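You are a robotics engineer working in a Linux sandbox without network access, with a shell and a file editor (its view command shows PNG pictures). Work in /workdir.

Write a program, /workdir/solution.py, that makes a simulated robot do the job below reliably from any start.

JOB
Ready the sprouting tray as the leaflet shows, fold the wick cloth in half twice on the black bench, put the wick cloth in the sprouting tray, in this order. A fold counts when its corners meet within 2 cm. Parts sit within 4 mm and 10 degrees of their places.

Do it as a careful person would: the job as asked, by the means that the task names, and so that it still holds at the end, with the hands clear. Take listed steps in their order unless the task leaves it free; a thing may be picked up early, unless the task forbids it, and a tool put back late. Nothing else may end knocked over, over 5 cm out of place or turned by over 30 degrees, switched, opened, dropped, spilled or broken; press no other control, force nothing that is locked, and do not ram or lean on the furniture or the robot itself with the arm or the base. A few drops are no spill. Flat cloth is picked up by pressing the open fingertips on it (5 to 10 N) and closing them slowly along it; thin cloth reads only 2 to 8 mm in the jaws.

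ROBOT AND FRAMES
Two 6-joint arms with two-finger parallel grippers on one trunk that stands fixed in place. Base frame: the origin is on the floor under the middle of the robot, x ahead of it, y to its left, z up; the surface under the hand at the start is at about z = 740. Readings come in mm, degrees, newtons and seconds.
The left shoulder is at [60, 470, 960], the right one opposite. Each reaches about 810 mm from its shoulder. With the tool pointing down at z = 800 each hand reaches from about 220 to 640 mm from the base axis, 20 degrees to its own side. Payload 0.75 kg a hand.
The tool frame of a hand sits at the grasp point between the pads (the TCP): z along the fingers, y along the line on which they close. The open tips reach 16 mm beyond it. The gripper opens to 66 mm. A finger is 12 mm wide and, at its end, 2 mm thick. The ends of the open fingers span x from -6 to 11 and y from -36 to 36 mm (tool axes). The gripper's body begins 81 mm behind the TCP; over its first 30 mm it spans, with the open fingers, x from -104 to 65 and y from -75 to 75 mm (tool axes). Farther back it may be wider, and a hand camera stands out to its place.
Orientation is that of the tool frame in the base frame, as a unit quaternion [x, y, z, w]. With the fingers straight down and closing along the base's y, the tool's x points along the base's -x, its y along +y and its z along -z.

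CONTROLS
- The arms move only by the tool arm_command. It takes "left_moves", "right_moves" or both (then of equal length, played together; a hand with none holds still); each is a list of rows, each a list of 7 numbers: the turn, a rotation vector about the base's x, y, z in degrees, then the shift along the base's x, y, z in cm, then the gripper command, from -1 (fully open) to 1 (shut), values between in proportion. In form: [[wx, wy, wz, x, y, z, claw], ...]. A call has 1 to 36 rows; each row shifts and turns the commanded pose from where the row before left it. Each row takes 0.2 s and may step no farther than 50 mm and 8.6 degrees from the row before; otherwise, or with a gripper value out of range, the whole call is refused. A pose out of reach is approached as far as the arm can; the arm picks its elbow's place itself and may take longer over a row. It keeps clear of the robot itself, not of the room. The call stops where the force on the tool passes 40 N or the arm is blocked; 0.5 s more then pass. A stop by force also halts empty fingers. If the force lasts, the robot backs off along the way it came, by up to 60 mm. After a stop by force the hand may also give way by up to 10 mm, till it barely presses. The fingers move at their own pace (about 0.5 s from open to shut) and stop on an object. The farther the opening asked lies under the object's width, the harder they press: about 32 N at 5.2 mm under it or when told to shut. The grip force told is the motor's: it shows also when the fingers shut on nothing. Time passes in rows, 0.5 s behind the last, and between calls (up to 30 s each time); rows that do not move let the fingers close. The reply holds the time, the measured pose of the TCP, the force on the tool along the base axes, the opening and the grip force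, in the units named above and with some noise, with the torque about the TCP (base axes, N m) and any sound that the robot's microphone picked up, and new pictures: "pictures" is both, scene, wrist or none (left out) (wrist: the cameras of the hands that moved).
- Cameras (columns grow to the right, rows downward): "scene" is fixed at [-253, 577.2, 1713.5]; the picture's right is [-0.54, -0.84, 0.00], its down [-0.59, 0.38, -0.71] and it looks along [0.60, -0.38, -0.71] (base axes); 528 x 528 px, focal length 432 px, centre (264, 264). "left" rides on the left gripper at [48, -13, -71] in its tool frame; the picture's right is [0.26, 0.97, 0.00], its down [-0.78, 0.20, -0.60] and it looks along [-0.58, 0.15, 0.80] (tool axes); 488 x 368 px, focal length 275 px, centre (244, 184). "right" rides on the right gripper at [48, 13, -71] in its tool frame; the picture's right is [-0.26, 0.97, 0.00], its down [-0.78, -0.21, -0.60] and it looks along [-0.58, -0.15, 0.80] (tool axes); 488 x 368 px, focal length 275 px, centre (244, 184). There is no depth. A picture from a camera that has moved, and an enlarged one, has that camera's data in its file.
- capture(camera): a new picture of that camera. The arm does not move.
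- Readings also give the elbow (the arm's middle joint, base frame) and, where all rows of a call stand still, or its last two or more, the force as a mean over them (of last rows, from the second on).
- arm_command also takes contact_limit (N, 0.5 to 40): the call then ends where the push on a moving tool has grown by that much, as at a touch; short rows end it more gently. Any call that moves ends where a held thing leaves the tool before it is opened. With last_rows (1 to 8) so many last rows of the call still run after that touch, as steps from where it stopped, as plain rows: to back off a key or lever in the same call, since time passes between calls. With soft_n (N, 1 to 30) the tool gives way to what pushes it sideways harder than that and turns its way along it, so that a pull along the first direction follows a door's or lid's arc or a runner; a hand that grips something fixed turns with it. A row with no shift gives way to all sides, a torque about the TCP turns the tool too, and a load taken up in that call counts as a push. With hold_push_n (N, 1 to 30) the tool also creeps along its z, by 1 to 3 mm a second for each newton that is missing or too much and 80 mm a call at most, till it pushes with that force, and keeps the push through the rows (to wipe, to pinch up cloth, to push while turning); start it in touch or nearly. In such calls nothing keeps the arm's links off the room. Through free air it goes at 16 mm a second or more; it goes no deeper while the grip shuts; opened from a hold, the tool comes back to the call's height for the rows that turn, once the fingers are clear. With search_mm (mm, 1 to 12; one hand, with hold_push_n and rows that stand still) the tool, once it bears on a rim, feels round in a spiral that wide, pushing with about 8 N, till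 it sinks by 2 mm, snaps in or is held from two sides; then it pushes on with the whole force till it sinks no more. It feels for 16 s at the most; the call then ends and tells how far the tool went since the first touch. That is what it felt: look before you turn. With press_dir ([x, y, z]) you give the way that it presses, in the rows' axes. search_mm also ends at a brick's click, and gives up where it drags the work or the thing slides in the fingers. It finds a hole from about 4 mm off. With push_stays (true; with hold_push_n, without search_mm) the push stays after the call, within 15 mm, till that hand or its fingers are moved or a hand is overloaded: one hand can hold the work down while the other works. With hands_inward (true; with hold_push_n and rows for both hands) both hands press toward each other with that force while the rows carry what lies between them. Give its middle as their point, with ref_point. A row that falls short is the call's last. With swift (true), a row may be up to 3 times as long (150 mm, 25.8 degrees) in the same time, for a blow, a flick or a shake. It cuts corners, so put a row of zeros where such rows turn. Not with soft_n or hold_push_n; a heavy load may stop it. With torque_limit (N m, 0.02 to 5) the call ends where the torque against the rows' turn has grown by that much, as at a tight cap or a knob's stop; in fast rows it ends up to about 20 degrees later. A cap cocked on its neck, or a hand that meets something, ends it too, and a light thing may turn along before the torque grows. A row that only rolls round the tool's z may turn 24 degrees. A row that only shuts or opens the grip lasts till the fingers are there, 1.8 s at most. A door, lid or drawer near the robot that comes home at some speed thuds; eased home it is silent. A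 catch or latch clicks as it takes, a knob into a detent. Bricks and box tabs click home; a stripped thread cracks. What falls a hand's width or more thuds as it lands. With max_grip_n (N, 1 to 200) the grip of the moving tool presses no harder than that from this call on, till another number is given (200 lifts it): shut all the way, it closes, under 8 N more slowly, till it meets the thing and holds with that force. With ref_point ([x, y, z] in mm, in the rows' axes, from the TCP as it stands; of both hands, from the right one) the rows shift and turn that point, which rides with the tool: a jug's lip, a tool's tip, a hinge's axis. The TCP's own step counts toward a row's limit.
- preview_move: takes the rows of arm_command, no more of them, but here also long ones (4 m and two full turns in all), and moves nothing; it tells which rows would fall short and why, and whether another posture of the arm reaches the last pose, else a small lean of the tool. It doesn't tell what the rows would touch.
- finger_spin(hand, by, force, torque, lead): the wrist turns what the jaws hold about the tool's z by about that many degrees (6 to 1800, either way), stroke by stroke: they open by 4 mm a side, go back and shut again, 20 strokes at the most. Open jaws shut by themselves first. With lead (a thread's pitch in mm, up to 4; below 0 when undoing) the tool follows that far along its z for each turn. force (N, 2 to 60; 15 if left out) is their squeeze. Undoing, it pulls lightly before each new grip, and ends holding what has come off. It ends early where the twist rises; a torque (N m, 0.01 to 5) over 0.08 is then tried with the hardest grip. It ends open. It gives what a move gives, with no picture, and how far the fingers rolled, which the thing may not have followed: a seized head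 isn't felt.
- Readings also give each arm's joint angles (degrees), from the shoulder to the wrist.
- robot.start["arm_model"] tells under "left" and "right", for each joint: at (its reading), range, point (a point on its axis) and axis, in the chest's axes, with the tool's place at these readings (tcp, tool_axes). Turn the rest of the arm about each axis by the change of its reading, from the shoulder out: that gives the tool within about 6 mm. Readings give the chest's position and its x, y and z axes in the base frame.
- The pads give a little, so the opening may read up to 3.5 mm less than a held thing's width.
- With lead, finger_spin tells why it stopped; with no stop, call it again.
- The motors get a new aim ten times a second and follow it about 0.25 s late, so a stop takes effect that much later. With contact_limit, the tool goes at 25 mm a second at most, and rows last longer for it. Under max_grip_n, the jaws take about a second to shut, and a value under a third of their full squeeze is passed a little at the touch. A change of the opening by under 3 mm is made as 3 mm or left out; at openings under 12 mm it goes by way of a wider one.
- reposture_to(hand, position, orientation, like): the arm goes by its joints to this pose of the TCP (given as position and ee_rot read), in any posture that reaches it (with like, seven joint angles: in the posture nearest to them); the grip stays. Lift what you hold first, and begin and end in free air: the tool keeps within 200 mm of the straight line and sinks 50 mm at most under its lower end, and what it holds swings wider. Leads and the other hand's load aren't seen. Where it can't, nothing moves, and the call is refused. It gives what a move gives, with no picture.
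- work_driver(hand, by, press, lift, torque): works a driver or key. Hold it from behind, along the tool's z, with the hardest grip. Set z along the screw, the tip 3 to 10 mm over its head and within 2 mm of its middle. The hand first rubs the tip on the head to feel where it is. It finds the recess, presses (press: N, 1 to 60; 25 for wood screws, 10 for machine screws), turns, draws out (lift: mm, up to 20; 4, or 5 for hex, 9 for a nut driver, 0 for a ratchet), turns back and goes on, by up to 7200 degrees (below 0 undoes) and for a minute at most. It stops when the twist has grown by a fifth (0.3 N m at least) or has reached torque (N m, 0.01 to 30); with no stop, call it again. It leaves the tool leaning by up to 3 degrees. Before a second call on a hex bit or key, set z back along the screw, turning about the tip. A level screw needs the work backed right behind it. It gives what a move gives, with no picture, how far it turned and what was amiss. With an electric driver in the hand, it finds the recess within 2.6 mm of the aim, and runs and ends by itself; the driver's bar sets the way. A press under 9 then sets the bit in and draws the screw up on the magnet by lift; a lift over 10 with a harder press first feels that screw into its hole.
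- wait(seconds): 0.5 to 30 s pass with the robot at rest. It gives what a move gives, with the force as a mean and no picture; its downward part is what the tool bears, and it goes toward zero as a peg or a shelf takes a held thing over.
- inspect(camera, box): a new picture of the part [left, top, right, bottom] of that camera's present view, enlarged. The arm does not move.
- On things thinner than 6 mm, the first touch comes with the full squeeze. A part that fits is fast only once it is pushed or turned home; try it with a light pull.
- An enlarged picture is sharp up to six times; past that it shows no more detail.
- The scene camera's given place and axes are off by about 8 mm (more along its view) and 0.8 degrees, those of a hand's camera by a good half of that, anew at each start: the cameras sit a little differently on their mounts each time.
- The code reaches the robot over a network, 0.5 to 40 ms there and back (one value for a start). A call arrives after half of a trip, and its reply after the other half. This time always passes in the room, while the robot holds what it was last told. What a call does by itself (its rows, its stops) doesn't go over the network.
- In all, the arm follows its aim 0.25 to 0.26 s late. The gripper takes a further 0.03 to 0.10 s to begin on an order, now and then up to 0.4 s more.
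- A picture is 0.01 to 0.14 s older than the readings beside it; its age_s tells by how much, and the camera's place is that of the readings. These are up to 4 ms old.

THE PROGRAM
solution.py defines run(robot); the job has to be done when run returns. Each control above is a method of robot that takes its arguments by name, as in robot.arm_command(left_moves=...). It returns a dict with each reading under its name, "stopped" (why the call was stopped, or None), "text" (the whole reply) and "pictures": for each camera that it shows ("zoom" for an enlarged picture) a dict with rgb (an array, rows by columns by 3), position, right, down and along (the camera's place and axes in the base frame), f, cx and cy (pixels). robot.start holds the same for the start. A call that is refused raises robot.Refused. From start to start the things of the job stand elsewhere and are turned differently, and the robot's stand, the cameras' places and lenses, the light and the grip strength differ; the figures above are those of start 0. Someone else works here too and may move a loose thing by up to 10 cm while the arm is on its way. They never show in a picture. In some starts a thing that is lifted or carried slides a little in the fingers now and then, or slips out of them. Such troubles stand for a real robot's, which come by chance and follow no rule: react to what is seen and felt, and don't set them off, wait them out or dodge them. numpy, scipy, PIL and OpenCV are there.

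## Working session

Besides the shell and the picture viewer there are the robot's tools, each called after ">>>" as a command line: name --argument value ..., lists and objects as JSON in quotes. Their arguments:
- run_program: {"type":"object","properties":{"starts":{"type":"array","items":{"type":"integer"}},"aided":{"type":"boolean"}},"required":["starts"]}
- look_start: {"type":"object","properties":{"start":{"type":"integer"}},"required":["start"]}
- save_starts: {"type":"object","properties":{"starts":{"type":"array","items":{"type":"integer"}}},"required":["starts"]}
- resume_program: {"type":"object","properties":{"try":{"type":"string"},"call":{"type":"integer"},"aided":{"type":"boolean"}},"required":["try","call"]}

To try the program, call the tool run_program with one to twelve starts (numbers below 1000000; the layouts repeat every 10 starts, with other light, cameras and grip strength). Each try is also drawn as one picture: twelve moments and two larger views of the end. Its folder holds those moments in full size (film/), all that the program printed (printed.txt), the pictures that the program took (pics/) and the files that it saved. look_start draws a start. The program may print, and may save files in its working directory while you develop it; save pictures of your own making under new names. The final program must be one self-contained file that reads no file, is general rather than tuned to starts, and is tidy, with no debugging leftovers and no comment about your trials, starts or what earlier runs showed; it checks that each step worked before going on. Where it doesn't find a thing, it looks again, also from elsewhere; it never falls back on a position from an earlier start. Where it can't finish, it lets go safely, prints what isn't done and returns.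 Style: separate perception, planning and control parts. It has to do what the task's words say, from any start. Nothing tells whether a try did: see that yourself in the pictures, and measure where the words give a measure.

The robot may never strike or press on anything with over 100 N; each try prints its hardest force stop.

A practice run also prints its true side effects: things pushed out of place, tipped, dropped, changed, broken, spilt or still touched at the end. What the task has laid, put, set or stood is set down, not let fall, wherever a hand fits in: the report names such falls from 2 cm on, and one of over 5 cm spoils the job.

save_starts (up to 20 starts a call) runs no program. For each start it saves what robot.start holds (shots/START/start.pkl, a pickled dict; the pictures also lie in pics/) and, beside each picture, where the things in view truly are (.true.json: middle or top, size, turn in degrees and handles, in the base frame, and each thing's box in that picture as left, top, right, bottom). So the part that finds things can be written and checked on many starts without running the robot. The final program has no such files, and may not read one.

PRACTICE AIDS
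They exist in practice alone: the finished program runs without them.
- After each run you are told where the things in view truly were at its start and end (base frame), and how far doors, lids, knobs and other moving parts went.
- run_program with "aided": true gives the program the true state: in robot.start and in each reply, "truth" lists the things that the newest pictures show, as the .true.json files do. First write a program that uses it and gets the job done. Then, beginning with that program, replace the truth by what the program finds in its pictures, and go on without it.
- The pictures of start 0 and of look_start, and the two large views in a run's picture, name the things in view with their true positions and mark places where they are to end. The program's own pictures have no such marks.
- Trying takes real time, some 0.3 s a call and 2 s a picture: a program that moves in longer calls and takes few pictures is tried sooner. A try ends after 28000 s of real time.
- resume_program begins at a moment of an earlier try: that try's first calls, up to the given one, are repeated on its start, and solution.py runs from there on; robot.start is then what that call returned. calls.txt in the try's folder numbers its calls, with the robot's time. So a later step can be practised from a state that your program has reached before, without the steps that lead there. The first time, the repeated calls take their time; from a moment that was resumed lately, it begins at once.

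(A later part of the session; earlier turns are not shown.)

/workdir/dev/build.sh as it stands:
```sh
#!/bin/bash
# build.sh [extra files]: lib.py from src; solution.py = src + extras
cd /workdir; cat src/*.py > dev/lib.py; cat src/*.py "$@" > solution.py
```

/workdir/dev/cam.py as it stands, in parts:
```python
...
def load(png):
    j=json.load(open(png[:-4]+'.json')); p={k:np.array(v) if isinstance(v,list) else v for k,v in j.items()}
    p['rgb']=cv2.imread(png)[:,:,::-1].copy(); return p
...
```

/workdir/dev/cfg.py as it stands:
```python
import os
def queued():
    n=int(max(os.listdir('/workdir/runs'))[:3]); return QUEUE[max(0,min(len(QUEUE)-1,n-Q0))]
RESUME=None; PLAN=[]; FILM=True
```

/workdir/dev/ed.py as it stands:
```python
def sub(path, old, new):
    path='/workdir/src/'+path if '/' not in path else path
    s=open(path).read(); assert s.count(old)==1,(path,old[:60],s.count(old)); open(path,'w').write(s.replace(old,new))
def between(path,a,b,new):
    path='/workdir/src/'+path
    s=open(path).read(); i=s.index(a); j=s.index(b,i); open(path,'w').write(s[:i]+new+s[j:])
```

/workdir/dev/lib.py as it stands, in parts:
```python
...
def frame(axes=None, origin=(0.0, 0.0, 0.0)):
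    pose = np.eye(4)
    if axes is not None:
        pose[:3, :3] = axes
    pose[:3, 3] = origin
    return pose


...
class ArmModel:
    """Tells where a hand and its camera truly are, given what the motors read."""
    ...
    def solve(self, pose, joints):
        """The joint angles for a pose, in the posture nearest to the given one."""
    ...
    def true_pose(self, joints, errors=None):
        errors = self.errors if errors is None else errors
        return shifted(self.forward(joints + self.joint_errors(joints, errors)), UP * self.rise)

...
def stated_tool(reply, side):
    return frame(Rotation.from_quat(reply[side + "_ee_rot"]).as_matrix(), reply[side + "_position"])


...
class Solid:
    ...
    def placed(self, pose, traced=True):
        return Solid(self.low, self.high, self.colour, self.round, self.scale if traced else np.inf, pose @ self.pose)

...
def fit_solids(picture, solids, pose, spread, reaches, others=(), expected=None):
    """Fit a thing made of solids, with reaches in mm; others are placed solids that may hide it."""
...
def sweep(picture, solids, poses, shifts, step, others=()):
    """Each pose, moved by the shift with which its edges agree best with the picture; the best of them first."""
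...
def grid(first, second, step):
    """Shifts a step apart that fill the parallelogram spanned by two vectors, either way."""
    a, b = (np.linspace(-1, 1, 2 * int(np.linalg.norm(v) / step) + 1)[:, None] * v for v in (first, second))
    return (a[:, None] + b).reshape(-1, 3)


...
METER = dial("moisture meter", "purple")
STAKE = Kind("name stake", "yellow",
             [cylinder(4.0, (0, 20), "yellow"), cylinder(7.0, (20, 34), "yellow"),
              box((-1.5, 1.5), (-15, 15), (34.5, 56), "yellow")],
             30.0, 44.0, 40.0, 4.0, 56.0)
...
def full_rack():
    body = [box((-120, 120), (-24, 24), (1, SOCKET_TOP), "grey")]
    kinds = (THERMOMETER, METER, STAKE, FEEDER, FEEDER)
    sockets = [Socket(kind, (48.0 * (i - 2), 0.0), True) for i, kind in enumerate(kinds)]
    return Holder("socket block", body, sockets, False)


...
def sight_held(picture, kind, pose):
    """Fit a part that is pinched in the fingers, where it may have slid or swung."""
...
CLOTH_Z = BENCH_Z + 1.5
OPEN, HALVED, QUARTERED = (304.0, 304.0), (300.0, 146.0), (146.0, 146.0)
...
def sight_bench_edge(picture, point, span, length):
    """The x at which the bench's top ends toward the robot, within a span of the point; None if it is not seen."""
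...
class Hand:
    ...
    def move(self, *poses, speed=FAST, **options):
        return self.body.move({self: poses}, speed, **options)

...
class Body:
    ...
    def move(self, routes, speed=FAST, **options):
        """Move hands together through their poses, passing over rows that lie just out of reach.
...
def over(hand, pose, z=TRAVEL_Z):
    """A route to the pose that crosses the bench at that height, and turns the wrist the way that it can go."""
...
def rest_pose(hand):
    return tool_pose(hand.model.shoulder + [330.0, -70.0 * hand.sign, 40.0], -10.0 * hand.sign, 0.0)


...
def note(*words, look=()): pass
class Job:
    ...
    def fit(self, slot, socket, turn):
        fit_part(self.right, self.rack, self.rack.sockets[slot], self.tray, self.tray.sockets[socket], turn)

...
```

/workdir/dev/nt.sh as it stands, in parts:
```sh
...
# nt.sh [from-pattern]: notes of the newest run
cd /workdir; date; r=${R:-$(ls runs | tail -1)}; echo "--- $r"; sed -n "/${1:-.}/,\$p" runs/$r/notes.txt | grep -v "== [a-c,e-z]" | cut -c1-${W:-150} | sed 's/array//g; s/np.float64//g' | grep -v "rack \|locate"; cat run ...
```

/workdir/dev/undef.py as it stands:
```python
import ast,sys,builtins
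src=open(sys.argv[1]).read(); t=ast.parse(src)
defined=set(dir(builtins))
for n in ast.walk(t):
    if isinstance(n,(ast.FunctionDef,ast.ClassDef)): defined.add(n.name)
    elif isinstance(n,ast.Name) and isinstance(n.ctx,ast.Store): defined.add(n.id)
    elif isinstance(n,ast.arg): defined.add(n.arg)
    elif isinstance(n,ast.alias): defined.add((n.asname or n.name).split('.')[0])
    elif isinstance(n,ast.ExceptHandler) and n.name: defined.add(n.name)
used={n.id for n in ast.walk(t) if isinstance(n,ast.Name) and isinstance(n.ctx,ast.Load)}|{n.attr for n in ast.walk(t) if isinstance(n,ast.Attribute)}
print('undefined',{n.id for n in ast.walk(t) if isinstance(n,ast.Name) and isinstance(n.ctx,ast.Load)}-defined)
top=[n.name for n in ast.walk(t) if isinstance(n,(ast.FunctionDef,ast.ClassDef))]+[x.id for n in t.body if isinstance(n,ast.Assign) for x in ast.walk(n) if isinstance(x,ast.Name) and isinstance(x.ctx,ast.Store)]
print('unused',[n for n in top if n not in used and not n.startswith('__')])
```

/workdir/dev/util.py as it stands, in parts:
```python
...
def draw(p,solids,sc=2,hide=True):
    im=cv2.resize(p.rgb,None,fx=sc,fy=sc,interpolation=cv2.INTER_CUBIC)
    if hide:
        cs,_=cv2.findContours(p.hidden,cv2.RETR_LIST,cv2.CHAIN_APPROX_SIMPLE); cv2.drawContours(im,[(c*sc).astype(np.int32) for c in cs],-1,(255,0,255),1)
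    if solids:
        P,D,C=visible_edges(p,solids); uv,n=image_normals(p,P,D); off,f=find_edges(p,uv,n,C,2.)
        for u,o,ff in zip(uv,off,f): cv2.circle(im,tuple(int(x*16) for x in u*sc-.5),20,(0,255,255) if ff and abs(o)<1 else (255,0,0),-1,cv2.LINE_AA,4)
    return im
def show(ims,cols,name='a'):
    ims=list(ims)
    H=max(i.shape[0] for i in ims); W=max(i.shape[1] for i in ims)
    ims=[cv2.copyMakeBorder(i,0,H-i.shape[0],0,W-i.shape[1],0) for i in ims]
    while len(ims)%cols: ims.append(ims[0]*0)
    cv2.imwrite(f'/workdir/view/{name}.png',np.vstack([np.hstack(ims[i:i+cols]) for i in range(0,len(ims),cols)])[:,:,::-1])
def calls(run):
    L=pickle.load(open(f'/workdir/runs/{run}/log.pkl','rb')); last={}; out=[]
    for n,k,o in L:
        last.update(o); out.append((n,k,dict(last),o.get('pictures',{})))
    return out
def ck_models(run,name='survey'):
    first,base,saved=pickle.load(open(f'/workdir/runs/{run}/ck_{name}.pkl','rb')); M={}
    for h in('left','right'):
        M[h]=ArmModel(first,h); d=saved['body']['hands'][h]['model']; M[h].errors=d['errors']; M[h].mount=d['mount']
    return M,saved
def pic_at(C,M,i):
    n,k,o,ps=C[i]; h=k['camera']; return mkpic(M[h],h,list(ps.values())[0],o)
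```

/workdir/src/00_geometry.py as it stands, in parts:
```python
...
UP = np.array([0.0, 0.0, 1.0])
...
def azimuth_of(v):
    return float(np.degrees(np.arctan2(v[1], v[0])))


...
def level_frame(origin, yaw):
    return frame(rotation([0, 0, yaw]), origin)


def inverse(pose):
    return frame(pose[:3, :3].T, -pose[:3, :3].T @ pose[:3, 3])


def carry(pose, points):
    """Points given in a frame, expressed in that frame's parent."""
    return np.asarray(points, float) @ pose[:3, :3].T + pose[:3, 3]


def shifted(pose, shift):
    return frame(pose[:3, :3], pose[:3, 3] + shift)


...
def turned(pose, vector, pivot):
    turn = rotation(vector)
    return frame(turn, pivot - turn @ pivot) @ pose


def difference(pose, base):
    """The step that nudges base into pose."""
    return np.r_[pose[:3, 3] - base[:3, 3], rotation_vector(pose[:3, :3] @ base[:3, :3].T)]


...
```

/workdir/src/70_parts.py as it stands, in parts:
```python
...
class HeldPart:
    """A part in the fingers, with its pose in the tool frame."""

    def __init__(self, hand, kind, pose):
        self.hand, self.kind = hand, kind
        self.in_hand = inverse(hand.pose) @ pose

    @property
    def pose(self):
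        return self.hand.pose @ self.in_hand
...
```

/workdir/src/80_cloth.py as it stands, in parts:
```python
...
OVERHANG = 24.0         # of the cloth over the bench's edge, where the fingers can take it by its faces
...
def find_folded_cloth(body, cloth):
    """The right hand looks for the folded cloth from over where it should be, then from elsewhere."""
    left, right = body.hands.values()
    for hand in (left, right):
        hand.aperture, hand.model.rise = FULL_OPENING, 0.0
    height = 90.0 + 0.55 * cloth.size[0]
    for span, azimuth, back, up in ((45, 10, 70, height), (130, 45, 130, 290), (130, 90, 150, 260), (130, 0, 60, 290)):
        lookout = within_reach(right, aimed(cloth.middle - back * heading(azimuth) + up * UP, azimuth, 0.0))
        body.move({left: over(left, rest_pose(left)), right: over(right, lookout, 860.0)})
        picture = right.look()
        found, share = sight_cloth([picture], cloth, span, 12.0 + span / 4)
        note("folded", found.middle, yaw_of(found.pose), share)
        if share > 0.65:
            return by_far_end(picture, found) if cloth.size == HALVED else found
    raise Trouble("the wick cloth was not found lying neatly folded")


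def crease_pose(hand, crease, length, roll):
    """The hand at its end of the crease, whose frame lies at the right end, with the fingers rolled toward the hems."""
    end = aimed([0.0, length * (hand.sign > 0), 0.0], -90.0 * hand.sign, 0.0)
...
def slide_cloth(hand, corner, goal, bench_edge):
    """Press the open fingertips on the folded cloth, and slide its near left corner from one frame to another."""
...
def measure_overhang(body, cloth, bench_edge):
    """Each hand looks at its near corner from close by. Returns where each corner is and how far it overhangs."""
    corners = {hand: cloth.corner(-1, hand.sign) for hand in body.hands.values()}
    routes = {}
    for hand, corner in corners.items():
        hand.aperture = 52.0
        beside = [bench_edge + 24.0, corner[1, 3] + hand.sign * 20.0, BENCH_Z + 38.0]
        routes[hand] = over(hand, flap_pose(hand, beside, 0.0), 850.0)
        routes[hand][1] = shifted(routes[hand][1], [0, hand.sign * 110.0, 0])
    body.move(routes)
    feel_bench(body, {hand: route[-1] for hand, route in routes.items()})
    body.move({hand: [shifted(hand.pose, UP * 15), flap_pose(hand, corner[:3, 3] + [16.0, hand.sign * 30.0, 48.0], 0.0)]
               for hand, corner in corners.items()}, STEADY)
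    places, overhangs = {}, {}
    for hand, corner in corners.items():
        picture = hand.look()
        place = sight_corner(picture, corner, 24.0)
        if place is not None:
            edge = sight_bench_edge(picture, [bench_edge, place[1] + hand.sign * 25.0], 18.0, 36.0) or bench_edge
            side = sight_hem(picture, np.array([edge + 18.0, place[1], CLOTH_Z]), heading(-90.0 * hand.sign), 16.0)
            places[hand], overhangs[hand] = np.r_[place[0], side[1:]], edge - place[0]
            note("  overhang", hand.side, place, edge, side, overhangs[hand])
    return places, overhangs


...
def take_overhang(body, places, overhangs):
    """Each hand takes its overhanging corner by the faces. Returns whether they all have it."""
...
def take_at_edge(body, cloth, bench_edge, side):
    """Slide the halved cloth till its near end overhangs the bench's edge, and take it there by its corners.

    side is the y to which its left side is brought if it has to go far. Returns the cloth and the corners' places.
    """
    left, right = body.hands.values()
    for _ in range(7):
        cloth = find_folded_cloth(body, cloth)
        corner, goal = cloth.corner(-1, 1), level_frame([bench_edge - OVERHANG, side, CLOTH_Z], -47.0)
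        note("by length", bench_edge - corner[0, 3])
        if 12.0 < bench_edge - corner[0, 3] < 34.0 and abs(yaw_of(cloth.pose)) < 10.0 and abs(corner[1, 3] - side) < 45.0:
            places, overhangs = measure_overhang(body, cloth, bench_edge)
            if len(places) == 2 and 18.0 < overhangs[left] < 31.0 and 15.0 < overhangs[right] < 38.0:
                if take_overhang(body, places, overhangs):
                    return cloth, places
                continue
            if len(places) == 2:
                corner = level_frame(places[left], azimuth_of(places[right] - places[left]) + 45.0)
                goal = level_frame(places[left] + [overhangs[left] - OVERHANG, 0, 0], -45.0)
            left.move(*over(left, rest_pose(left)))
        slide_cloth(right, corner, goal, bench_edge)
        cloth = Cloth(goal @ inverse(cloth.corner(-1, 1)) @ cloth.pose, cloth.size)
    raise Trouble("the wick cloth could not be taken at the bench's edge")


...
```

```bash
cd /workdir/dev; python3 - <<'E'
from ed import *
sub('80_cloth.py','''            edge = sight_bench_edge(picture, [bench_edge, place[1] + hand.sign * 25.0], 18.0, 36.0) or bench_edge
''','''            edge = sight_bench_edge(picture, [bench_edge - 4.0, place[1] + hand.sign * 25.0], 22.0, 36.0) or bench_edge
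''')
between('80_cloth.py','''    left, right = body.hands.values()
    for _ in range(7):''','''        slide_cloth(right, corner, goal, bench_edge)''','''    left, right = body.hands.values()
    leeway = 11.0
    for _ in range(7):
        cloth = find_folded_cloth(body, cloth)
        corner, goal = cloth.corner(-1, 1), level_frame([bench_edge - OVERHANG, side, CLOTH_Z], -47.0)
        note("by length", bench_edge - corner[0, 3])
        if np.all(np.abs(difference(corner, goal)[[0, 1, 5]]) < [leeway, 45.0, 11.0]):
            places, overhangs = measure_overhang(body, cloth, bench_edge)
            if len(places) == 2 and 18.0 < overhangs[left] < 31.0 and 15.0 < overhangs[right] < 38.0:
                if take_overhang(body, places, overhangs):
                    return cloth, places
                continue
            if len(places) == 2:
                leeway, skew = 22.0, azimuth_of([HALVED[1], overhangs[left] - overhangs[right]])
                goal = turned(shifted(corner, [overhangs[left] - OVERHANG, 0, 0]), UP * -skew)
            left.move(*over(left, rest_pose(left)))
''')
E
cat ../src/00_geometry.py; cat > t5.py <<'E'
from util import *
run='096_start0'
C=calls(run); M,saved=ck_models(run,'stake')
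ims=[]
for i,j,kind,name in ((115,113,METER,'moisture meter'),(117,113,METER,'moisture meter'),(119,113,METER,'moisture meter'),(139,137,STAKE,'name stake'),(141,137,STAKE,'name stake'),(143,137,STAKE,'name stake')):
    p=pic_at(C,M,i); o=C[j][2]; m=M['right']; tool=m.true_pose(m.solve(stated_tool(o,'right'),np.array(o['right_joint angles'])[m.JOINTS]))
    rp=ck_models(run,'purple' if kind is METER else 'stake')[1]['rack']['pose']
    seat=rp@full_rack().sockets[1 if kind is METER else 2].seat
    pose=p.tool@inverse(tool)@seat
    s=fit_solids(p,kind.solids,pose,[2,2,2,3,3,3],(2.0, 1.5, 1.0, 0.8, 0.6)); h=sight_held(p,kind,pose)
    print(i,difference(s.pose,pose),s.matched,s.share,h and (difference(h.pose,pose),h.matched,h.share), [(t['centre'],t['tilt']) for t in C[i][2]['truth'] if t['name']==name],carry(pose,[0,0,kind.height/2]))
    ims.append(draw(p,[x.placed((h or s).pose) for x in kind.solids],1.3))
show(ims,3)
E
python3 t5.py
```

```text
"""Ready the sprouting tray, fold the wick cloth twice and lay it in the tray.

Lengths are in mm, angles in degrees, poses are 4x4 matrices in the base frame.
The file has five parts: geometry, the robot's model, perception, control, and
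the planning and steps of the job.
"""
from contextlib import suppress
from dataclasses import dataclass, field

import cv2
import numpy as np
from scipy.ndimage import gaussian_filter1d
from scipy.optimize import least_squares
from scipy.spatial.transform import Rotation
from scipy.stats import theilslopes


class Trouble(Exception):
    """A step could not be done."""


# ============================================================================
# Geometry
# ============================================================================

BENCH_Z = 740.0
UP = np.array([0.0, 0.0, 1.0])


def unit(v):
    v = np.asarray(v, float)
    return v / np.maximum(np.linalg.norm(v, axis=-1, keepdims=True), 1e-12)


def wrap(angle):
    return (angle + 180.0) % 360.0 - 180.0


def heading(azimuth):
    return np.array([np.cos(np.radians(azimuth)), np.sin(np.radians(azimuth)), 0.0])


def azimuth_of(v):
    return float(np.degrees(np.arctan2(v[1], v[0])))


def angle_between(a, b):
    return float(np.degrees(np.arccos(np.clip(unit(a) @ unit(b), -1.0, 1.0))))


def rotation(vector):
    """Rotation matrix of a rotation vector given in degrees."""
    return cv2.Rodrigues(np.radians(np.asarray(vector, float)))[0]


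def rotation_vector(matrix):
    return Rotation.from_matrix(matrix).as_rotvec(degrees=True)


def frame(axes=None, origin=(0.0, 0.0, 0.0)):
    pose = np.eye(4)
    if axes is not None:
        pose[:3, :3] = axes
    pose[:3, 3] = origin
    return pose


def level_frame(origin, yaw):
    return frame(rotation([0, 0, yaw]), origin)


def inverse(pose):
    return frame(pose[:3, :3].T, -pose[:3, :3].T @ pose[:3, 3])


def carry(pose, points):
    """Points given in a frame, expressed in that frame's parent."""
    return np.asarray(points, float) @ pose[:3, :3].T + pose[:3, 3]


def shifted(pose, shift):
    return frame(pose[:3, :3], pose[:3, 3] + shift)


def nudged(pose, step):
    """The pose shifted by step[:3] and turned about its origin by step[3:]."""
    return frame(rotation(step[3:]) @ pose[:3, :3], pose[:3, 3] + step[:3])


def turned(pose, vector, pivot):
    turn = rotation(vector)
    return frame(turn, pivot - turn @ pivot) @ pose


def difference(pose, base):
    """The step that nudges base into pose."""
    return np.r_[pose[:3, 3] - base[:3, 3], rotation_vector(pose[:3, :3] @ base[:3, :3].T)]


def yaw_of(pose):
    return azimuth_of(pose[:3, 0])


def tool_pose(point, azimuth, tilt):
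    """Fingers down, leaning by tilt toward the azimuth, and closing across it."""
    axes = rotation([0, 0, azimuth]) @ rotation([0, -tilt, 0]) @ np.diag([-1.0, 1.0, -1.0])
    return frame(axes, point)


115 [-0.01 -0.4   0.87 -0.92 -1.14  0.01] 22 0.25 None [([354.0, -38.0, 800.0], 6)] [337.03 -35.39 796.23]
117 [ 0.04 -0.71 -0.42  0.27  1.37  0.06] 27 0.3253012048192771 (array([ 0.88,  0.86, -7.78,  9.68, 12.28,  0.57]), 45, 0.5294117647058824) [([608.0, -400.0, 863.0], 1)] [ 595.44 -395.85  858.74]
119 [ 1.71 -0.23 -0.69  0.76 -0.52 -0.01] 22 0.2716049382716049 None [([617.0, -406.0, 802.0], 2)] [ 603.66 -402.35  797.84]
139 [ 1.29  0.55 -0.75 -0.85  1.62 -0.8 ] 22 0.4074074074074074 (array([ 3.77,  0.95, -1.23,  0.96, -0.68,  0.74]), 50, 0.8928571428571429) [([399.0, -49.0, 805.0], 0)] [382.23 -46.45 801.09]
141 [ 1.19 -0.03  0.16  0.06 -0.75 -0.67] 14 0.23728813559322035 (array([ 7.08,  1.95, -8.66, -0.13,  5.54, -0.01]), 49, 0.8305084745762712) [([600.0, -357.0, 870.0], 3)] [ 586.75 -352.22  866.99]
143 [ 0.17  0.61 -0.36  0.99  1.21  0.22] 17 0.2537313432835821 (array([ 4.34,  1.42, -3.24,  1.31,  0.89,  0.62]), 38, 0.5588235294117647) [([611.0, -362.0, 806.0], 1)] [ 597.61 -357.62  802.89]
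```

View /workdir/view/a.png

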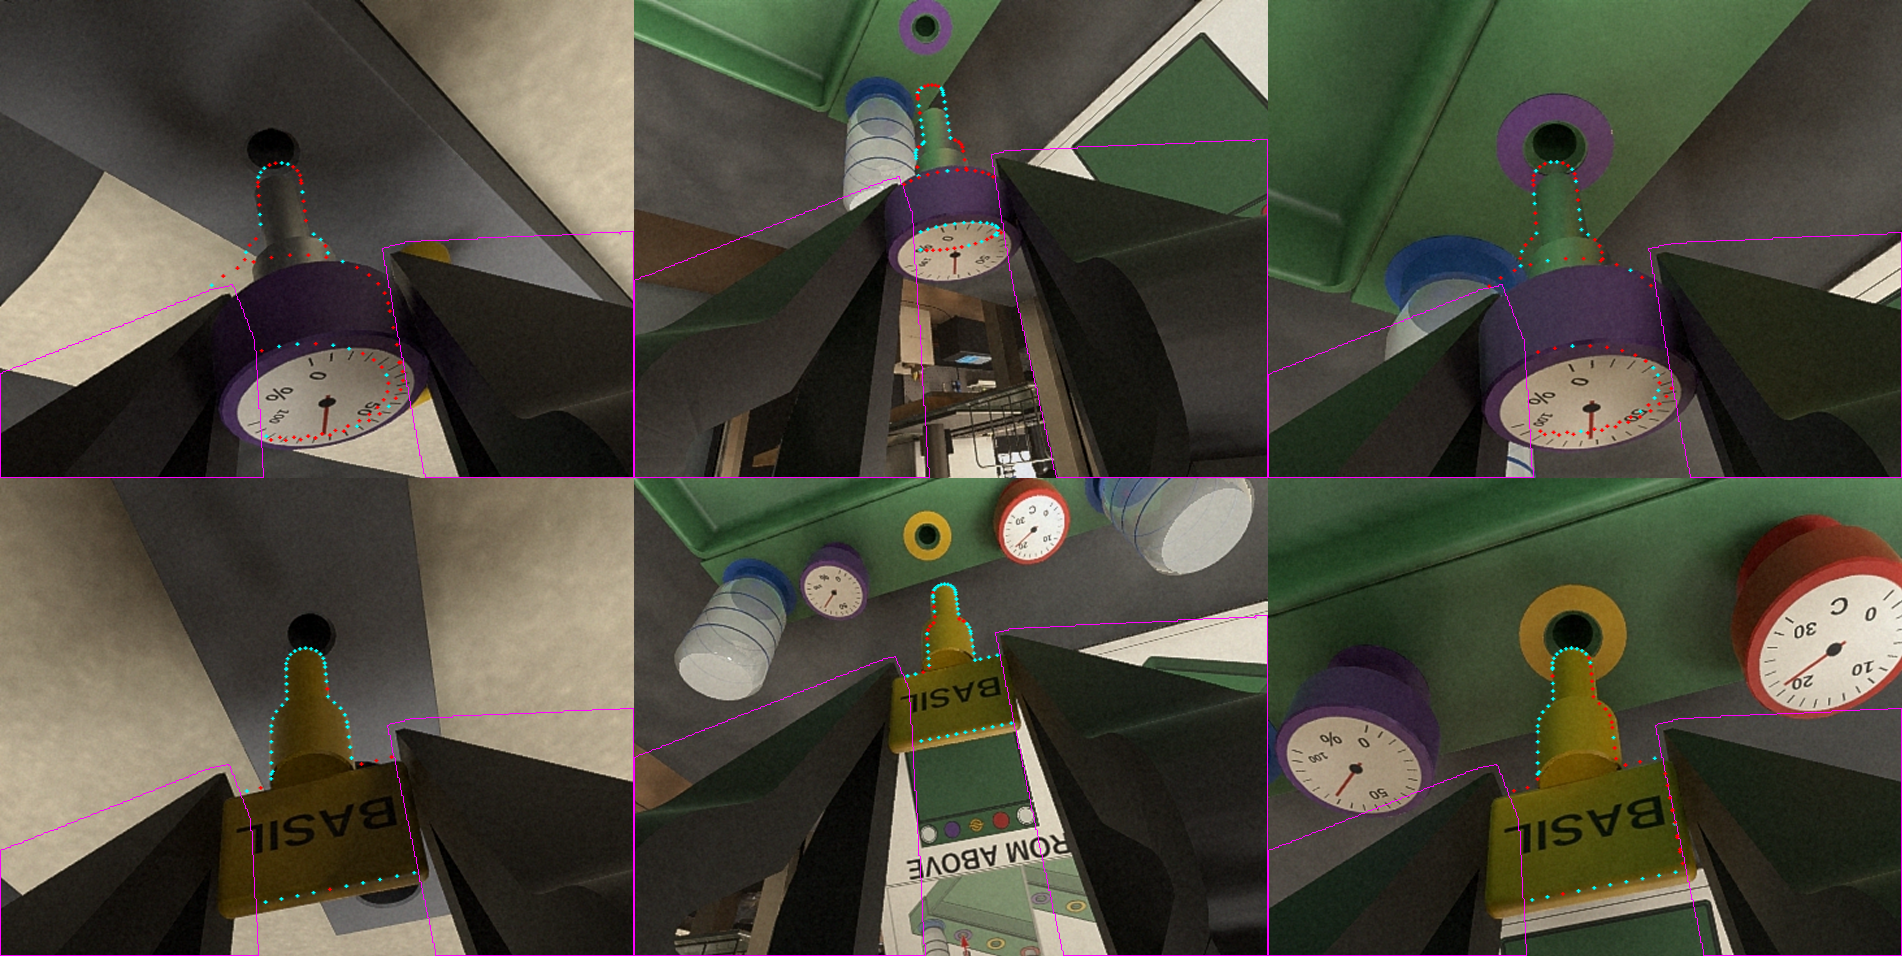

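```bash
cd /workdir/dev; python3 - <<'E'
from ed import *
sub('70_parts.py','''        self.in_hand = inverse(hand.pose) @ pose

''','''        in_hand = inverse(hand.pose) @ pose
        self.in_hand = shifted(in_hand, carry(in_hand, UP * kind.grip_height) * [0, -1, 0])

''')
sub('70_parts.py','''"""A part in the fingers, with its pose in the tool frame."""''','''"""A part in the fingers, which have centred it, with its pose in the tool frame."""''')
E
./build.sh; sed -i 's/    pose=p.tool@inverse(tool)@seat/    ih=inverse(tool)@seat; print(carry(ih,UP*kind.grip_height)); ih=shifted(ih,carry(ih,UP*kind.grip_height)*[0,-1,0]); pose=p.tool@ih/' t5.py; python3 t5.py
```

```text
[ 1.74 -2.81  1.94]
115 [-0.75  0.5   1.34 -0.34 -0.88 -0.  ] 16 0.21052631578947367 (array([-9.68,  6.46,  7.59, -0.41,  1.85,  0.03]), 39, 0.5342465753424658) [([354.0, -38.0, 800.0], 6)] [338.84 -33.24 796.24]
[ 1.74 -2.81  1.94]
117 [-0.74 -1.06 -0.16 -0.51  1.72  0.07] 27 0.34615384615384615 (array([ 0.05, -2.01,  3.02, -2.47, -0.15,  0.08]), 61, 0.8356164383561644) [([608.0, -400.0, 863.0], 1)] [ 597.04 -393.54  858.82]
[ 1.74 -2.81  1.94]
119 [-1.59  0.24  0.39  0.03  2.14 -0.  ] 21 0.2692307692307692 (array([ 0.07, -2.03,  3.05, -2.54, -0.21,  0.07]), 63, 0.863013698630137) [([617.0, -406.0, 802.0], 2)] [ 605.25 -400.03  797.85]
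[ 2.63 -1.54  4.34]
139 [ 3.19 -0.42 -0.55  0.79 -1.15  1.21] 49 0.875 (array([ 3.07, -0.36, -0.28,  0.62, -1.42,  1.06]), 51, 0.9107142857142857) [([399.0, -49.0, 805.0], 0)] [382.48 -44.94 801.08]
[ 2.63 -1.54  4.34]
141 [-0.58  0.59  0.15  0.5   1.2   0.12] 27 0.5 (array([ 1.06,  0.54,  2.89,  0.6 , -1.02, -0.47]), 53, 0.9814814814814815) [([600.0, -357.0, 870.0], 3)] [ 586.58 -350.69  867.03]
[ 2.63 -1.54  4.34]
143 [ 1.95  0.39  1.42  0.35 -3.1  -0.26] 39 0.75 (array([ 1.05,  0.52,  2.85,  0.48, -1.3 , -0.99]), 53, 0.9814814814814815) [([611.0, -362.0, 806.0], 1)] [ 597.43 -356.09  802.87]
```

View /workdir/view/a.png

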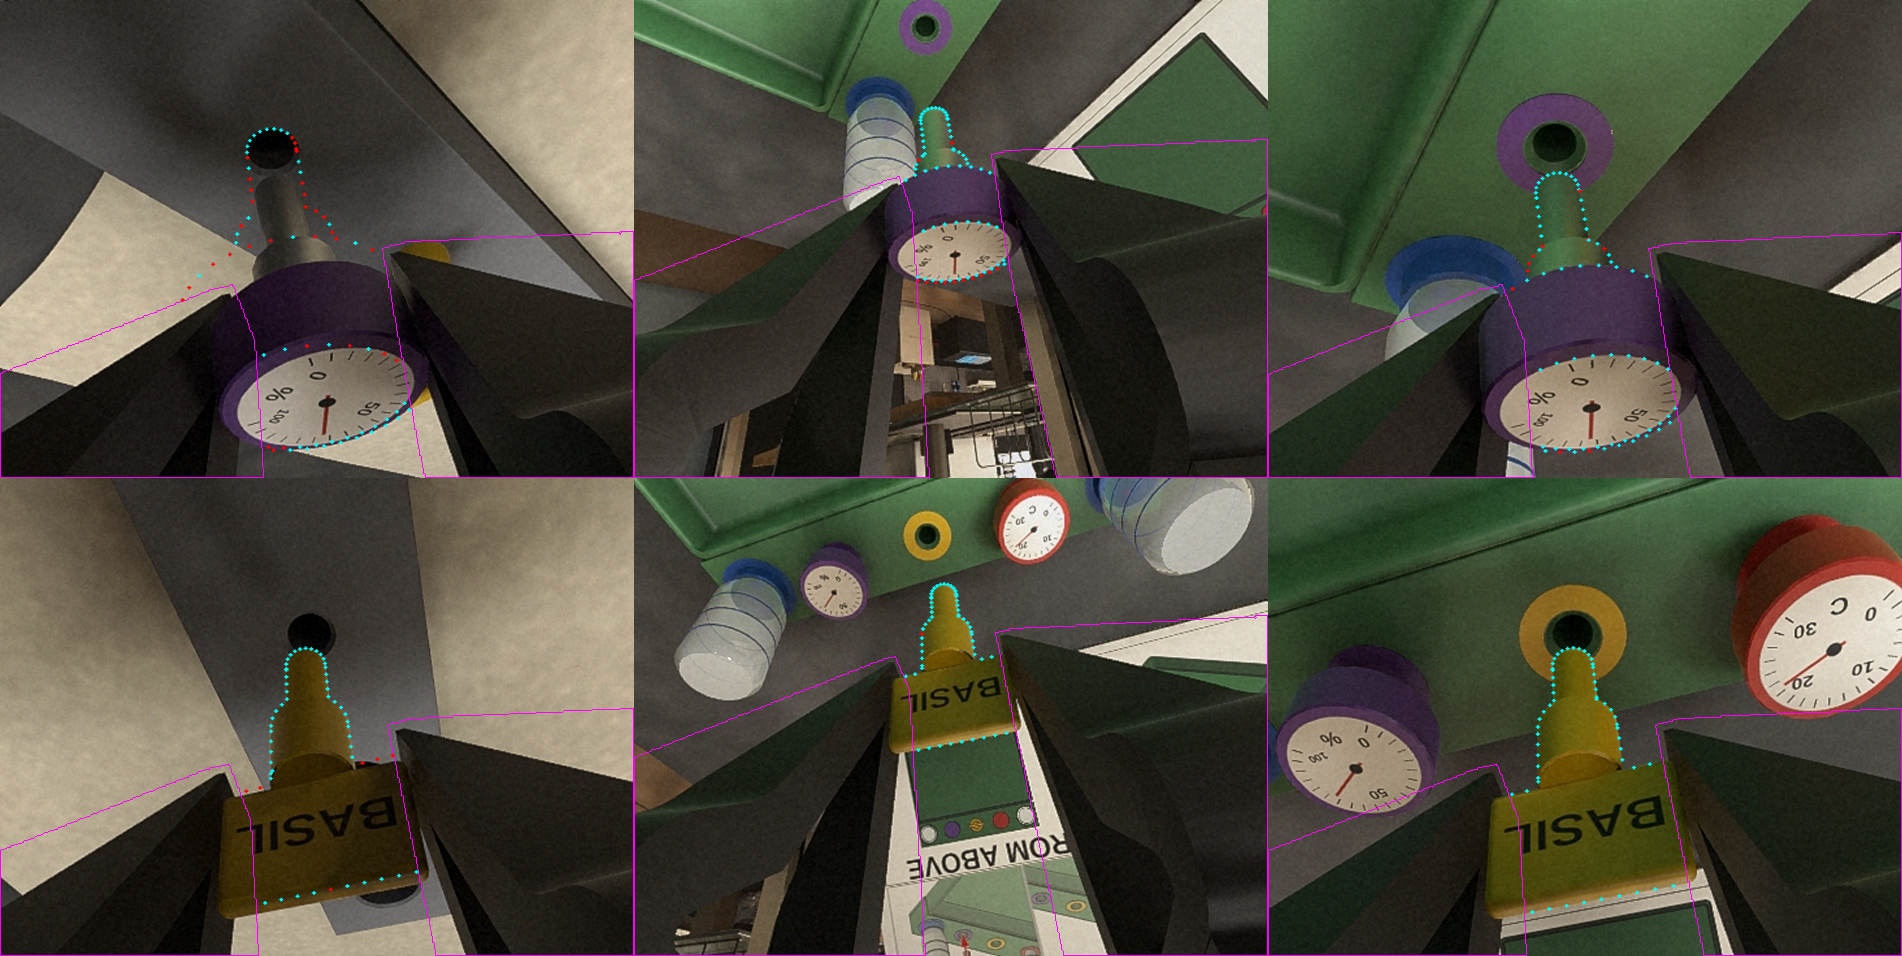

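```bash
cd /workdir/dev; python3 - <<'E'
from ed import *
between('30_things.py','''    best = fit_solids(picture, kind.solids, pose, spread, reaches)
''','''def sight_seated''','''    best = fit_solids(picture, kind.solids, pose, spread, reaches)
    slid = [shifted(pose, closing * shift) for shift in (-1.5, 0.0, 1.5)]
    swung = [turned(pose, closing * angle, pinch) for angle in np.arange(-36, 37, 3)]
    for poses, far in ((slid, 0.33), (swung, 1.0)):
        if best.share < 0.8:
            starts = sweep(picture, kind.solids, poses, grid(far * 10 * across, far * 16 * along, 1.0), 1.0)[:5]
            fits = [fit_solids(picture, kind.solids, start, spread, reaches) for start in starts]
            best = max([best] + fits, key=lambda fit: fit.share)
    return best if best.share > 0.55 else None


''')
E
./build.sh; python3 t5.py
```

```text
[ 1.74 -2.81  1.94]
115 [-0.75  0.5   1.34 -0.34 -0.88 -0.  ] 16 0.21052631578947367 None [([354.0, -38.0, 800.0], 6)] [338.84 -33.24 796.24]
[ 1.74 -2.81  1.94]
117 [-0.74 -1.06 -0.16 -0.51  1.72  0.07] 27 0.34615384615384615 (array([ 0.06, -2.03,  2.99, -2.42, -0.15, -0.23]), 61, 0.8356164383561644) [([608.0, -400.0, 863.0], 1)] [ 597.04 -393.54  858.82]
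[ 1.74 -2.81  1.94]
119 [-1.59  0.24  0.39  0.03  2.14 -0.  ] 21 0.2692307692307692 (array([-0.05, -2.02,  3.1 , -2.58, -0.11,  0.05]), 64, 0.8767123287671232) [([617.0, -406.0, 802.0], 2)] [ 605.25 -400.03  797.85]
[ 2.63 -1.54  4.34]
139 [ 3.19 -0.42 -0.55  0.79 -1.15  1.21] 49 0.875 (array([ 3.07, -0.36, -0.28,  0.62, -1.42,  1.06]), 51, 0.9107142857142857) [([399.0, -49.0, 805.0], 0)] [382.48 -44.94 801.08]
[ 2.63 -1.54  4.34]
141 [-0.58  0.59  0.15  0.5   1.2   0.12] 27 0.5 (array([ 1.23,  0.54,  2.51,  0.63, -0.67, -0.46]), 53, 0.9814814814814815) [([600.0, -357.0, 870.0], 3)] [ 586.58 -350.69  867.03]
[ 2.63 -1.54  4.34]
143 [ 1.95  0.39  1.42  0.35 -3.1  -0.26] 39 0.75 (array([ 1.19,  0.46,  2.56,  0.29, -1.01, -0.88]), 54, 1.0) [([611.0, -362.0, 806.0], 1)] [ 597.43 -356.09  802.87]
```

```bash
cd /workdir; dev/build.sh dev/debug.py dev/cfg.py; python3 dev/undef.py solution.py
```

```text
undefined {'Q0', 'QUEUE'}
unused ['run', 'truth', 'run', 'queued', 'queued']
```

>>> run_program --starts '[1]' --aided true

```text
start 1: the program ran to its end; ended at 214 s after 162 calls; force stops 0; side effects: none; picture: runs/097_start1/film.png
truly, at the start (base frame, mm): sprouting tray middle [538.0, -418.0, 753.0], turned -73.0 degrees; drip feeder middle [732.0, 249.0, 789.0], turned -91.0 degrees; dial thermometer middle [540.0, 253.0, 769.0], turned -91.0 degrees; name stake middle [636.0, 251.0, 774.0], turned -91.0 degrees; moisture meter middle [588.0, 252.0, 769.0], turned -91.0 degrees; drip feeder middle [684.0, 250.0, 789.0], turned -91.0 degrees; wick cloth middle [486.0, -56.0, 740.0], its own corners [[325.0, 97.0, 741.0], [333.0, -206.0, 741.0], [637.0, -203.0, 741.0], [629.0, 99.0, 741.0]], 100% lying open; sprouting tray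 top [517.0, -424.0, 744.0], turned -73.0 degrees; leaflet middle [821.0, -281.0, 873.0], turned -89.0 degrees
truly, at the end (base frame, mm): sprouting tray middle [541.0, -417.0, 753.0], turned -73.0 degrees; drip feeder middle [619.0, -297.0, 789.0], turned -72.0 degrees; dial thermometer middle [632.0, -341.0, 769.0], turned -73.0 degrees; name stake middle [645.0, -384.0, 774.0], turned -71.0 degrees; moisture meter middle [659.0, -428.0, 769.0], turned -73.0 degrees; drip feeder middle [673.0, -472.0, 789.0], turned -73.0 degrees; wick cloth middle [484.0, -57.0, 740.0], its own corners [[322.0, 94.0, 741.0], [332.0, -205.0, 741.0], [636.0, -203.0, 741.0], [626.0, 99.0, 741.0]], 100% lying open; black bench top [615.0, -95.0, 740.0], turned -90.0 degrees; sprouting tray top [520.0, -423.0, 744.0], turned -73.0 degrees; socket block middle [399.0, -52.0, 754.0], turned -80.0 degrees
ce):
       ~~~~~~~~~^^^^^^^^^^^^^^^^^^^
  File "solution.py", line 1334, in grip_rack
    close_in(hand, rack, lambda: backed(grip(), 110.0))
    ~~~~~~~~^^^^^^^^^^^^^^^^^^^^^^^^^^^^^^^^^^^^^^^^^^^
  File "solution.py", line 1318, in close_in
    hand.move(*over(hand, lookout(), TRAVEL_Z - 60))
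                          ~~~~~~~^^
  File "solution.py", line 1334, in <lambda>
    close_in(hand, rack, lambda: backed(grip(), 110.0))
                                        ~~~~^^
  File "solution.py", line 1331, in grip
    return rack.pose @ aimed([4.0, 0.0, RACK_GRIP_Z], 0.0, easy_tilt(hand, spots, 8.0, 19.0))
                                                           ~~~~~~~~~^^^^^^^^^^^^^^^^^^^^^^^^
  File "solution.py", line 1167, in easy_tilt
    raise Trouble(f"the {hand.side} hand cannot reach {np.round(places[0][0])}")
<run_path>.Trouble: the left hand cannot reach [404. -52. 750.]
```

```bash
cd /workdir; r=$(ls runs | tail -1); cut -c1-150 runs/$r/notes.txt | sed 's/array//g; s/np.float64//g' | grep -v "== done\|rack \[\|touch"
```

```text
[0 0s] == survey
[2 4s]    TRUE [[325,97,741],[333,-206,741],[637,-203,741],[629,99,741]] top 742 open 1.00 spread 433
[19 28s] calibrated left 6 [ 0.  -0.4  0.5  0.1 -0.9 -5.3  0.4 -0.3] 2.13 [637.2 250.8 740. ]
[19 28s] calibrated right 6 [-0.  -0.4 -0.1  2.1  4.2 -2.5  0.7 -0.1] 2.79 [ 629.1 -377.8  740. ]
[20 28s] == fetch
[22 34s]   locate socket block [ 0.6  0.2 -1.1 -0.1 -0.2  0.1] 154 0.92
[24 36s]   locate socket block [ 0.8  0.1  0.4  0.2 -0.4 -0.1] 140 0.75
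[27 41s] rack gripped 47.80 [-1.8  1.6 -2.7  0.2  0.1 -0.2]
[34 54s]    TRUE [[325,97,741],[332,-203,741],[635,-203,741],[629,99,741]] top 744 open 1.00 spread 431
[34 54s]   locate socket block [-1.2  1.8  0.3 -0.2 -0.2 -0. ] 149 0.89
[38 61s] == feeder1
[40 64s]   locate socket block [ 0.5 -0.1 -1.   0.2 -0.3 -0.2] 74 0.90
[42 66s]   locate socket block [ 0.1 -0.1  0.4 -0.2  0.3 -0.1] 141 0.87
[45 70s] drip feeder at [-0.1  0.6  1.8  0.8 -0.1 -0. ]
[46 72s] drip feeder gripped 30.70 [-0.8 -0.4  1.5  0.6  0.1  0.1]
[48 74s]   held (([ 0.3, -0.3,  1.2, -0.5, -1. ,  0. ]), 72, 0.85)
[50 78s]   held (([-0.2, -0. ,  0.4,  0.1, -0.2, -0. ]), 76, 0.89)
[50 78s]   locate sprouting tray [-0.1  0.4  0.4 -0.2  0.1  0.1] 129 0.86
[52 80s]   held (([ 0.1, -0. , -0.3, -0.1,  0.2,  0. ]), 78, 0.92)
[52 80s]   locate sprouting tray [ 0.5 -0.1 -0.5  0.3  0.  -0.4] 99 0.76
[56 83s] hover [ 0.6  0.2 -0.9 -0.3  0.1  0.4]
[57 84s]   down [ 4.   0.  19.   0.1 -1.2 -0.2] [0.4 0.3 6.7]
[58 86s]   down [ 0.8 -0.4  2.1  0.4 -1.6 -0.9] [10.7  0.2  4.4]
[62 90s]   locate sprouting tray [-0.9 -0.3  0.9 -0.3  0.5 -0. ] 183 0.88
[62 90s] seated (([-0.3, -0.1,  1.1,  0.1, -0.3, -0. ]), 78, 0.93)
[63 90s] == feeder2
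[65 94s]   locate socket block [-0.5 -0.9 -0.1  0.3 -0.2  0.6] 43 0.91
[67 95s]   locate socket block [ 0.8 -0.6 -0.2 -0.1  0.5  0.1] 120 0.90
[68 98s] drip feeder at [-1.8  0.2 -1.4  0.  -0.   0.5]
[69 100s] drip feeder gripped 30.70 [-1.3  1.2 -1.1  0.2 -0.1  0.7]
[71 102s]    TRUE [[325,97,741],[332,-203,741],[635,-203,741],[628,99,741]] top 742 open 1.00 spread 431
[71 102s]   held (([ 0.2, -1.1,  1.5, -1.4, -1.7,  0. ]), 75, 0.81)
[73 105s]   held (([ 0. ,  0.2, -0.2,  0.2,  0. , -0. ]), 78, 0.83)
[73 105s]   locate sprouting tray [-1.1 -0.9 -0.6 -0.1 -0.5  0.1] 204 0.99
[75 107s]   held (([-0.2, -0.2,  0.2, -0.2, -0. ,  0. ]), 78, 0.85)
[75 107s]   locate sprouting tray [ 0.6 -0.3 -0.4 -0.1 -0.4 -0.2] 113 0.83
[76 108s] hover [ 0.8  0.1 -0.8  0.2 -0.3  0.2]
[77 109s]   down [-0.4  0.1 12.3 -0.1 -0.5  0.3] [ 1.7 -1.3  2.8]
[78 111s]   down [-0.2 -0.1  1.6 -0.2 -0.4  0.3] [-0.9 -1.4  4.6]
[82 114s]   locate sprouting tray [-0.7 -0.   0.6  0.   0.6  0.3] 227 0.93
[82 114s] seated (([-0.2, -0.1,  0.6, -0. , -0.2,  0. ]), 87, 0.93)
[83 114s] == red
[85 118s]   locate socket block [  2.  -13.8  -0.   -0.1  -0.7   6.5] 226 0.87
[87 120s]   locate socket block [ 0.3 -1.2  0.8 -0.3  0.1 -0. ] 288 0.93
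[89 121s]   locate socket block [ 0.2  0.2 -0.4  0.  -0.  -0.1] 189 0.74
[91 124s] dial thermometer at [-0.3  1.9  0.7 -0.4  0.2 -0.6]
[92 126s] dial thermometer gripped 28.80 [ 0.1  1.1  0.3 -0.7  0.1 -0.4]
[94 128s]   held (([ 1.1,  0.3, -0.8, -0.3, -0.3,  0. ]), 82, 0.92)
[96 132s]   held (([ 0.4,  0.2, -0.1,  0.2, -0.4, -0. ]), 73, 0.83)
[96 132s]   locate sprouting tray [ 0.4  1.8 -1.3  0.3 -0.2  0.2] 88 0.97
[98 134s]   held (([-0.3, -0.2,  0. , -0.1,  0.3, -0. ]), 80, 0.9)
[98 134s]   locate sprouting tray [ 0.  -0.4  0.8 -0.4 -0.3 -0.3] 102 0.81
[102 137s] hover [ 0.8  0.2 -1.6 -0.2 -0.4  0.2]
[103 138s]   down [ 0.7  0.6 16.  -0.2 -0.6 -0.3] [1.9 0.6 4.9]
[104 139s]   down [ 0.8  0.4  7.8 -0.1 -0.8 -0.3] [1.7 0.5 3.6]
[105 140s]   down [ 0.1  0.3 -0.1 -0.1 -0.6 -0.4] [2.5 1.  2.1]
[109 144s]   locate sprouting tray [-1.2 -0.8  1.2 -0.3  0.6  0.1] 206 0.77
[109 144s] seated (([ 0.3,  0.4, -1.6,  0. , -0. , -0. ]), 71, 1.0)
[110 144s] == purple
[112 149s]   locate socket block [-2.6  0.6 -1.8  0.3  0.2  0.2] 182 0.91
[114 150s]   locate socket block [ 1.3 -0.3  0.4  0.  -0.5  0.5] 139 0.89
[115 152s] moisture meter at [-1.2  1.3  1.3  0.2 -0.1 -0.3]
[116 154s] moisture meter gripped 28.60 [ 0.3 -0.3  0.4 -0.  -0.4 -0.1]
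[118 156s]    TRUE [[323,96,741],[332,-204,741],[635,-203,741],[627,100,741]] top 743 open 1.00 spread 432
[118 156s]   held (([ 1.2, -1.2,  0.2,  0. , -0.4,  0. ]), 80, 0.91)
[120 160s]   held (([ 0.2, -0.1, -0.1, -0.1, -0.2,  0. ]), 74, 0.85)
[120 160s]   locate sprouting tray [ 0.2 -0.5 -1.2  0.7 -0.3  0.1] 109 0.96
[122 162s]   held (([-0.1,  0.1, -0. ,  0.1,  0.2,  0.2]), 68, 0.78)
[122 162s]   locate sprouting tray [ 0.3 -0.4  0.  -0.1  0.  -0.2] 88 0.91
[125 165s] hover [-0.3  0.9 -0.3  0.4 -0.1 -0.3]
[126 167s]   down [ 1.3 -1.  11.3 -0.1 -0.5  0. ] [1.1 0.7 2.7]
[127 168s]   down [ 1.8 -0.4 -1.2 -0.3 -0.9  0.4] [-0.3 -1.2  4.1]
[131 172s]   locate sprouting tray [-0.4  0.8  0.9 -0.2 -0.   0.2] 156 0.67
[131 172s] seated (([ 0.6, -0. , -1.8,  0.3,  0.3,  0.8]), 69, 0.97)
[132 172s] == stake
[134 180s]   locate socket block [-1.7  1.   0.4 -0.1  0.6  1.4] 114 0.97
[136 181s]   locate socket block [ 1.  -0.3 -0.8 -0.  -0.2  0.1] 103 0.93
[138 184s] name stake at [-1.2 -1.5  0.5 -0.3  0.6  0.3]
[139 186s] name stake gripped 29.00 [-0.7 -0.7  0.5 -0.   0.5  0.4]
[141 188s]    TRUE [[322,94,741],[332,-205,741],[636,-203,741],[626,99,741]] top 742 open 1.00 spread 432
[141 188s]   held (([ 4.2, -0.1,  3.3,  0.5, -8.4, -0.5]), 44, 0.88)
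[143 192s]   held (([-0.4,  0. ,  0.8,  0.1, -0.3, -1.5]), 49, 0.96)
[143 192s]   locate sprouting tray [ 0.3  1.  -2.   0.  -0.2  0.3] 282 0.96
[145 194s]   held (([-0.1, -0.1,  0.1, -0.1, -0.1, -0.5]), 44, 0.86)
[145 194s]   locate sprouting tray [ 0.1 -0.  -0.1  0.2  0.2  0.1] 120 0.78
[149 198s] hover [-0.2 -0.9 -2.8 -0.4  0.   0.3]
[150 199s]   down [ 3.  -0.1 19.1 -0.3 -0.8  0.3] [-4.5 -1.   7.6]
[151 200s]   down [ 5.1  1.5 10.  -0.  -1.7  0.4] [6.1 0.6 4.3]
[152 202s]   down [ 6.8  1.7  8.6  0.5 -3.   0.5] [11.4  2.6  3.8]
[153 203s]   down [ 8.1  1.2  0.7  1.  -4.6  0.3] [ 5.4  2.4 10.7]
[157 207s]   locate sprouting tray [ 4.8  0.4  0.8 -0.4 -0.5 -0.6] 222 0.76
[157 207s] seated (([-0.1,  0.1, -1.3, -0.1,  0.8,  1.9]), 32, 0.94)
[158 207s] == park
[160 210s] new green 46432.00
[162 214s]   locate socket block [22.5 -3.9  2.3 -0.   0.3  0.4] 175 1.00
```

```bash
cd /workdir/dev; cat > t1.py <<'E'
from util import *
run=sys.argv[1]
C=calls(run); last=None
print(C[0][2]['chest position'],ArmModel(C[0][2],'left').shoulder)
for i,(n,k,o,ps) in enumerate(C):
    if ps:
        for t in o.get('truth',[]):
            if t['name'] in('socket block',):
                cur=(t['centre'],t['yaw'],t['tilt'])
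                if cur!=last: print(' prev',pi if last else None,'->',i,n,k.get('camera'),o['time_s'],cur)
                last=cur; pi=i
for i in map(int,sys.argv[2:]): print(i,C[i][0],C[i][2]['time_s'],C[i][2]['right_position'],C[i][2]['right_ft_force'],C[i][2]['right_width'])
E
python3 t1.py 097_start1 66 67 68 69 70 71 72 73 83 84 85; python3 t1.py 096_start0
```

```text
[-0.1, 0.0, 960.2] [ 59.9 470.  960.2]
 prev None -> 2 capture left 4.0 ([636.0, 251.0, 753.0], -91.0, 0)
 prev 24 -> 34 capture left 53.5 ([394.0, -38.0, 754.0], -90.0, 0)
 prev 42 -> 48 inspect right 74.0 ([394.0, -39.0, 754.0], -89.0, 0)
 prev 67 -> 71 inspect right 102.1 ([394.0, -53.0, 754.0], -83.0, 0)
 prev 114 -> 118 inspect right 155.8 ([393.0, -53.0, 754.0], -81.0, 0)
 prev 136 -> 141 inspect right 188.0 ([399.0, -52.0, 754.0], -80.0, 0)
66 arm_command 95.0 [457.4, -21.8, 856.1] [-7.6, -8.4, 1.4] 49.7
67 inspect 95.0 [457.4, -21.8, 856.1] [-7.6, -8.4, 1.4] 49.7
68 arm_command 97.9 [479.8, -21.6, 808.3] [-7.4, -9.4, 1.7] 49.7
69 arm_command 99.9 [480.2, -20.6, 808.7] [-2.7, -3.0, 3.0] 30.7
70 arm_command 102.1 [481.1, -22.9, 835.4] [-0.3, 0.6, -4.6] 30.7
71 inspect 102.1 [481.1, -22.9, 835.4] [-0.3, 0.6, -4.6] 30.7
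72 arm_command 105.1 [603.7, -292.2, 905.3] [-10.0, -1.7, -0.3] 30.7
73 capture 105.1 [603.7, -292.2, 905.3] [-10.0, -1.7, -0.3] 30.7
83 inspect 114.5 [580.1, -299.8, 881.5] [8.8, 3.5, -3.4] 40.8
84 arm_command 118.0 [259.7, -51.5, 884.5] [-0.1, 1.6, 2.9] 47.8
85 capture 118.0 [259.7, -51.5, 884.5] [-0.1, 1.6, 2.9] 47.8
[0.0, 0.1, 959.9] [ 60.  470.1 959.9]
 prev None -> 2 capture left 3.5 ([559.0, 219.0, 753.0], -88.0, 0)
 prev 24 -> 34 capture left 50.9 ([402.0, -35.0, 754.0], -90.0, 0)
 prev 42 -> 46 inspect right 70.7 ([402.0, -35.0, 754.0], -89.0, 0)
 prev 64 -> 68 inspect right 101.0 ([401.0, -37.0, 754.0], -90.0, 0)
 prev 87 -> 91 inspect right 129.8 ([402.0, -37.0, 754.0], -89.0, 0)
 prev 109 -> 115 inspect right 158.4 ([400.0, -48.0, 754.0], -99.0, 0)
 prev 135 -> 139 inspect right 193.1 ([399.0, -48.0, 754.0], -99.0, 0)
 prev 160 -> 172 capture left 240.1 ([532.0, 333.0, 753.0], -89.0, 0)
```

```bash
cd /workdir; cat runs/097_start1/calls.txt | sed -n 66,74p | cut -c1-160; cat > solution.py <<'E'
import pickle, numpy as np
def run(robot):
    L=pickle.load(open('/workdir/runs/097_start1/log.pkl','rb'))
    def show(tag,o):
        r=robot.inspect(camera='scene',box=[200,200,330,330])
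        T={t['name']:t for t in r['truth']}
        b=T['socket block']; f=[t for t in r['truth'] if t['name']=='drip feeder' and t['centre'][1]>-150][0]
        print(tag,o['right_position'],o['right_ft_force'],o['right_width'],b['centre'],b['yaw'],b['tilt'],b['foot_top_z'],'|',f['centre'],f['yaw'],f['tilt'])
    show('at',robot.start)
    show('grip',robot.arm_command(**L[69][1]))
    for row in L[70][1]['right_moves']:
        show(np.round(row,2),robot.arm_command(right_moves=[row]))
E
```

```text
66 95.0 s arm_command
67 95.0 s inspect
68 97.9 s arm_command
69 99.9 s arm_command
70 102.1 s arm_command
71 102.1 s inspect
72 105.1 s arm_command
73 105.1 s capture
74 107.0 s arm_command
```

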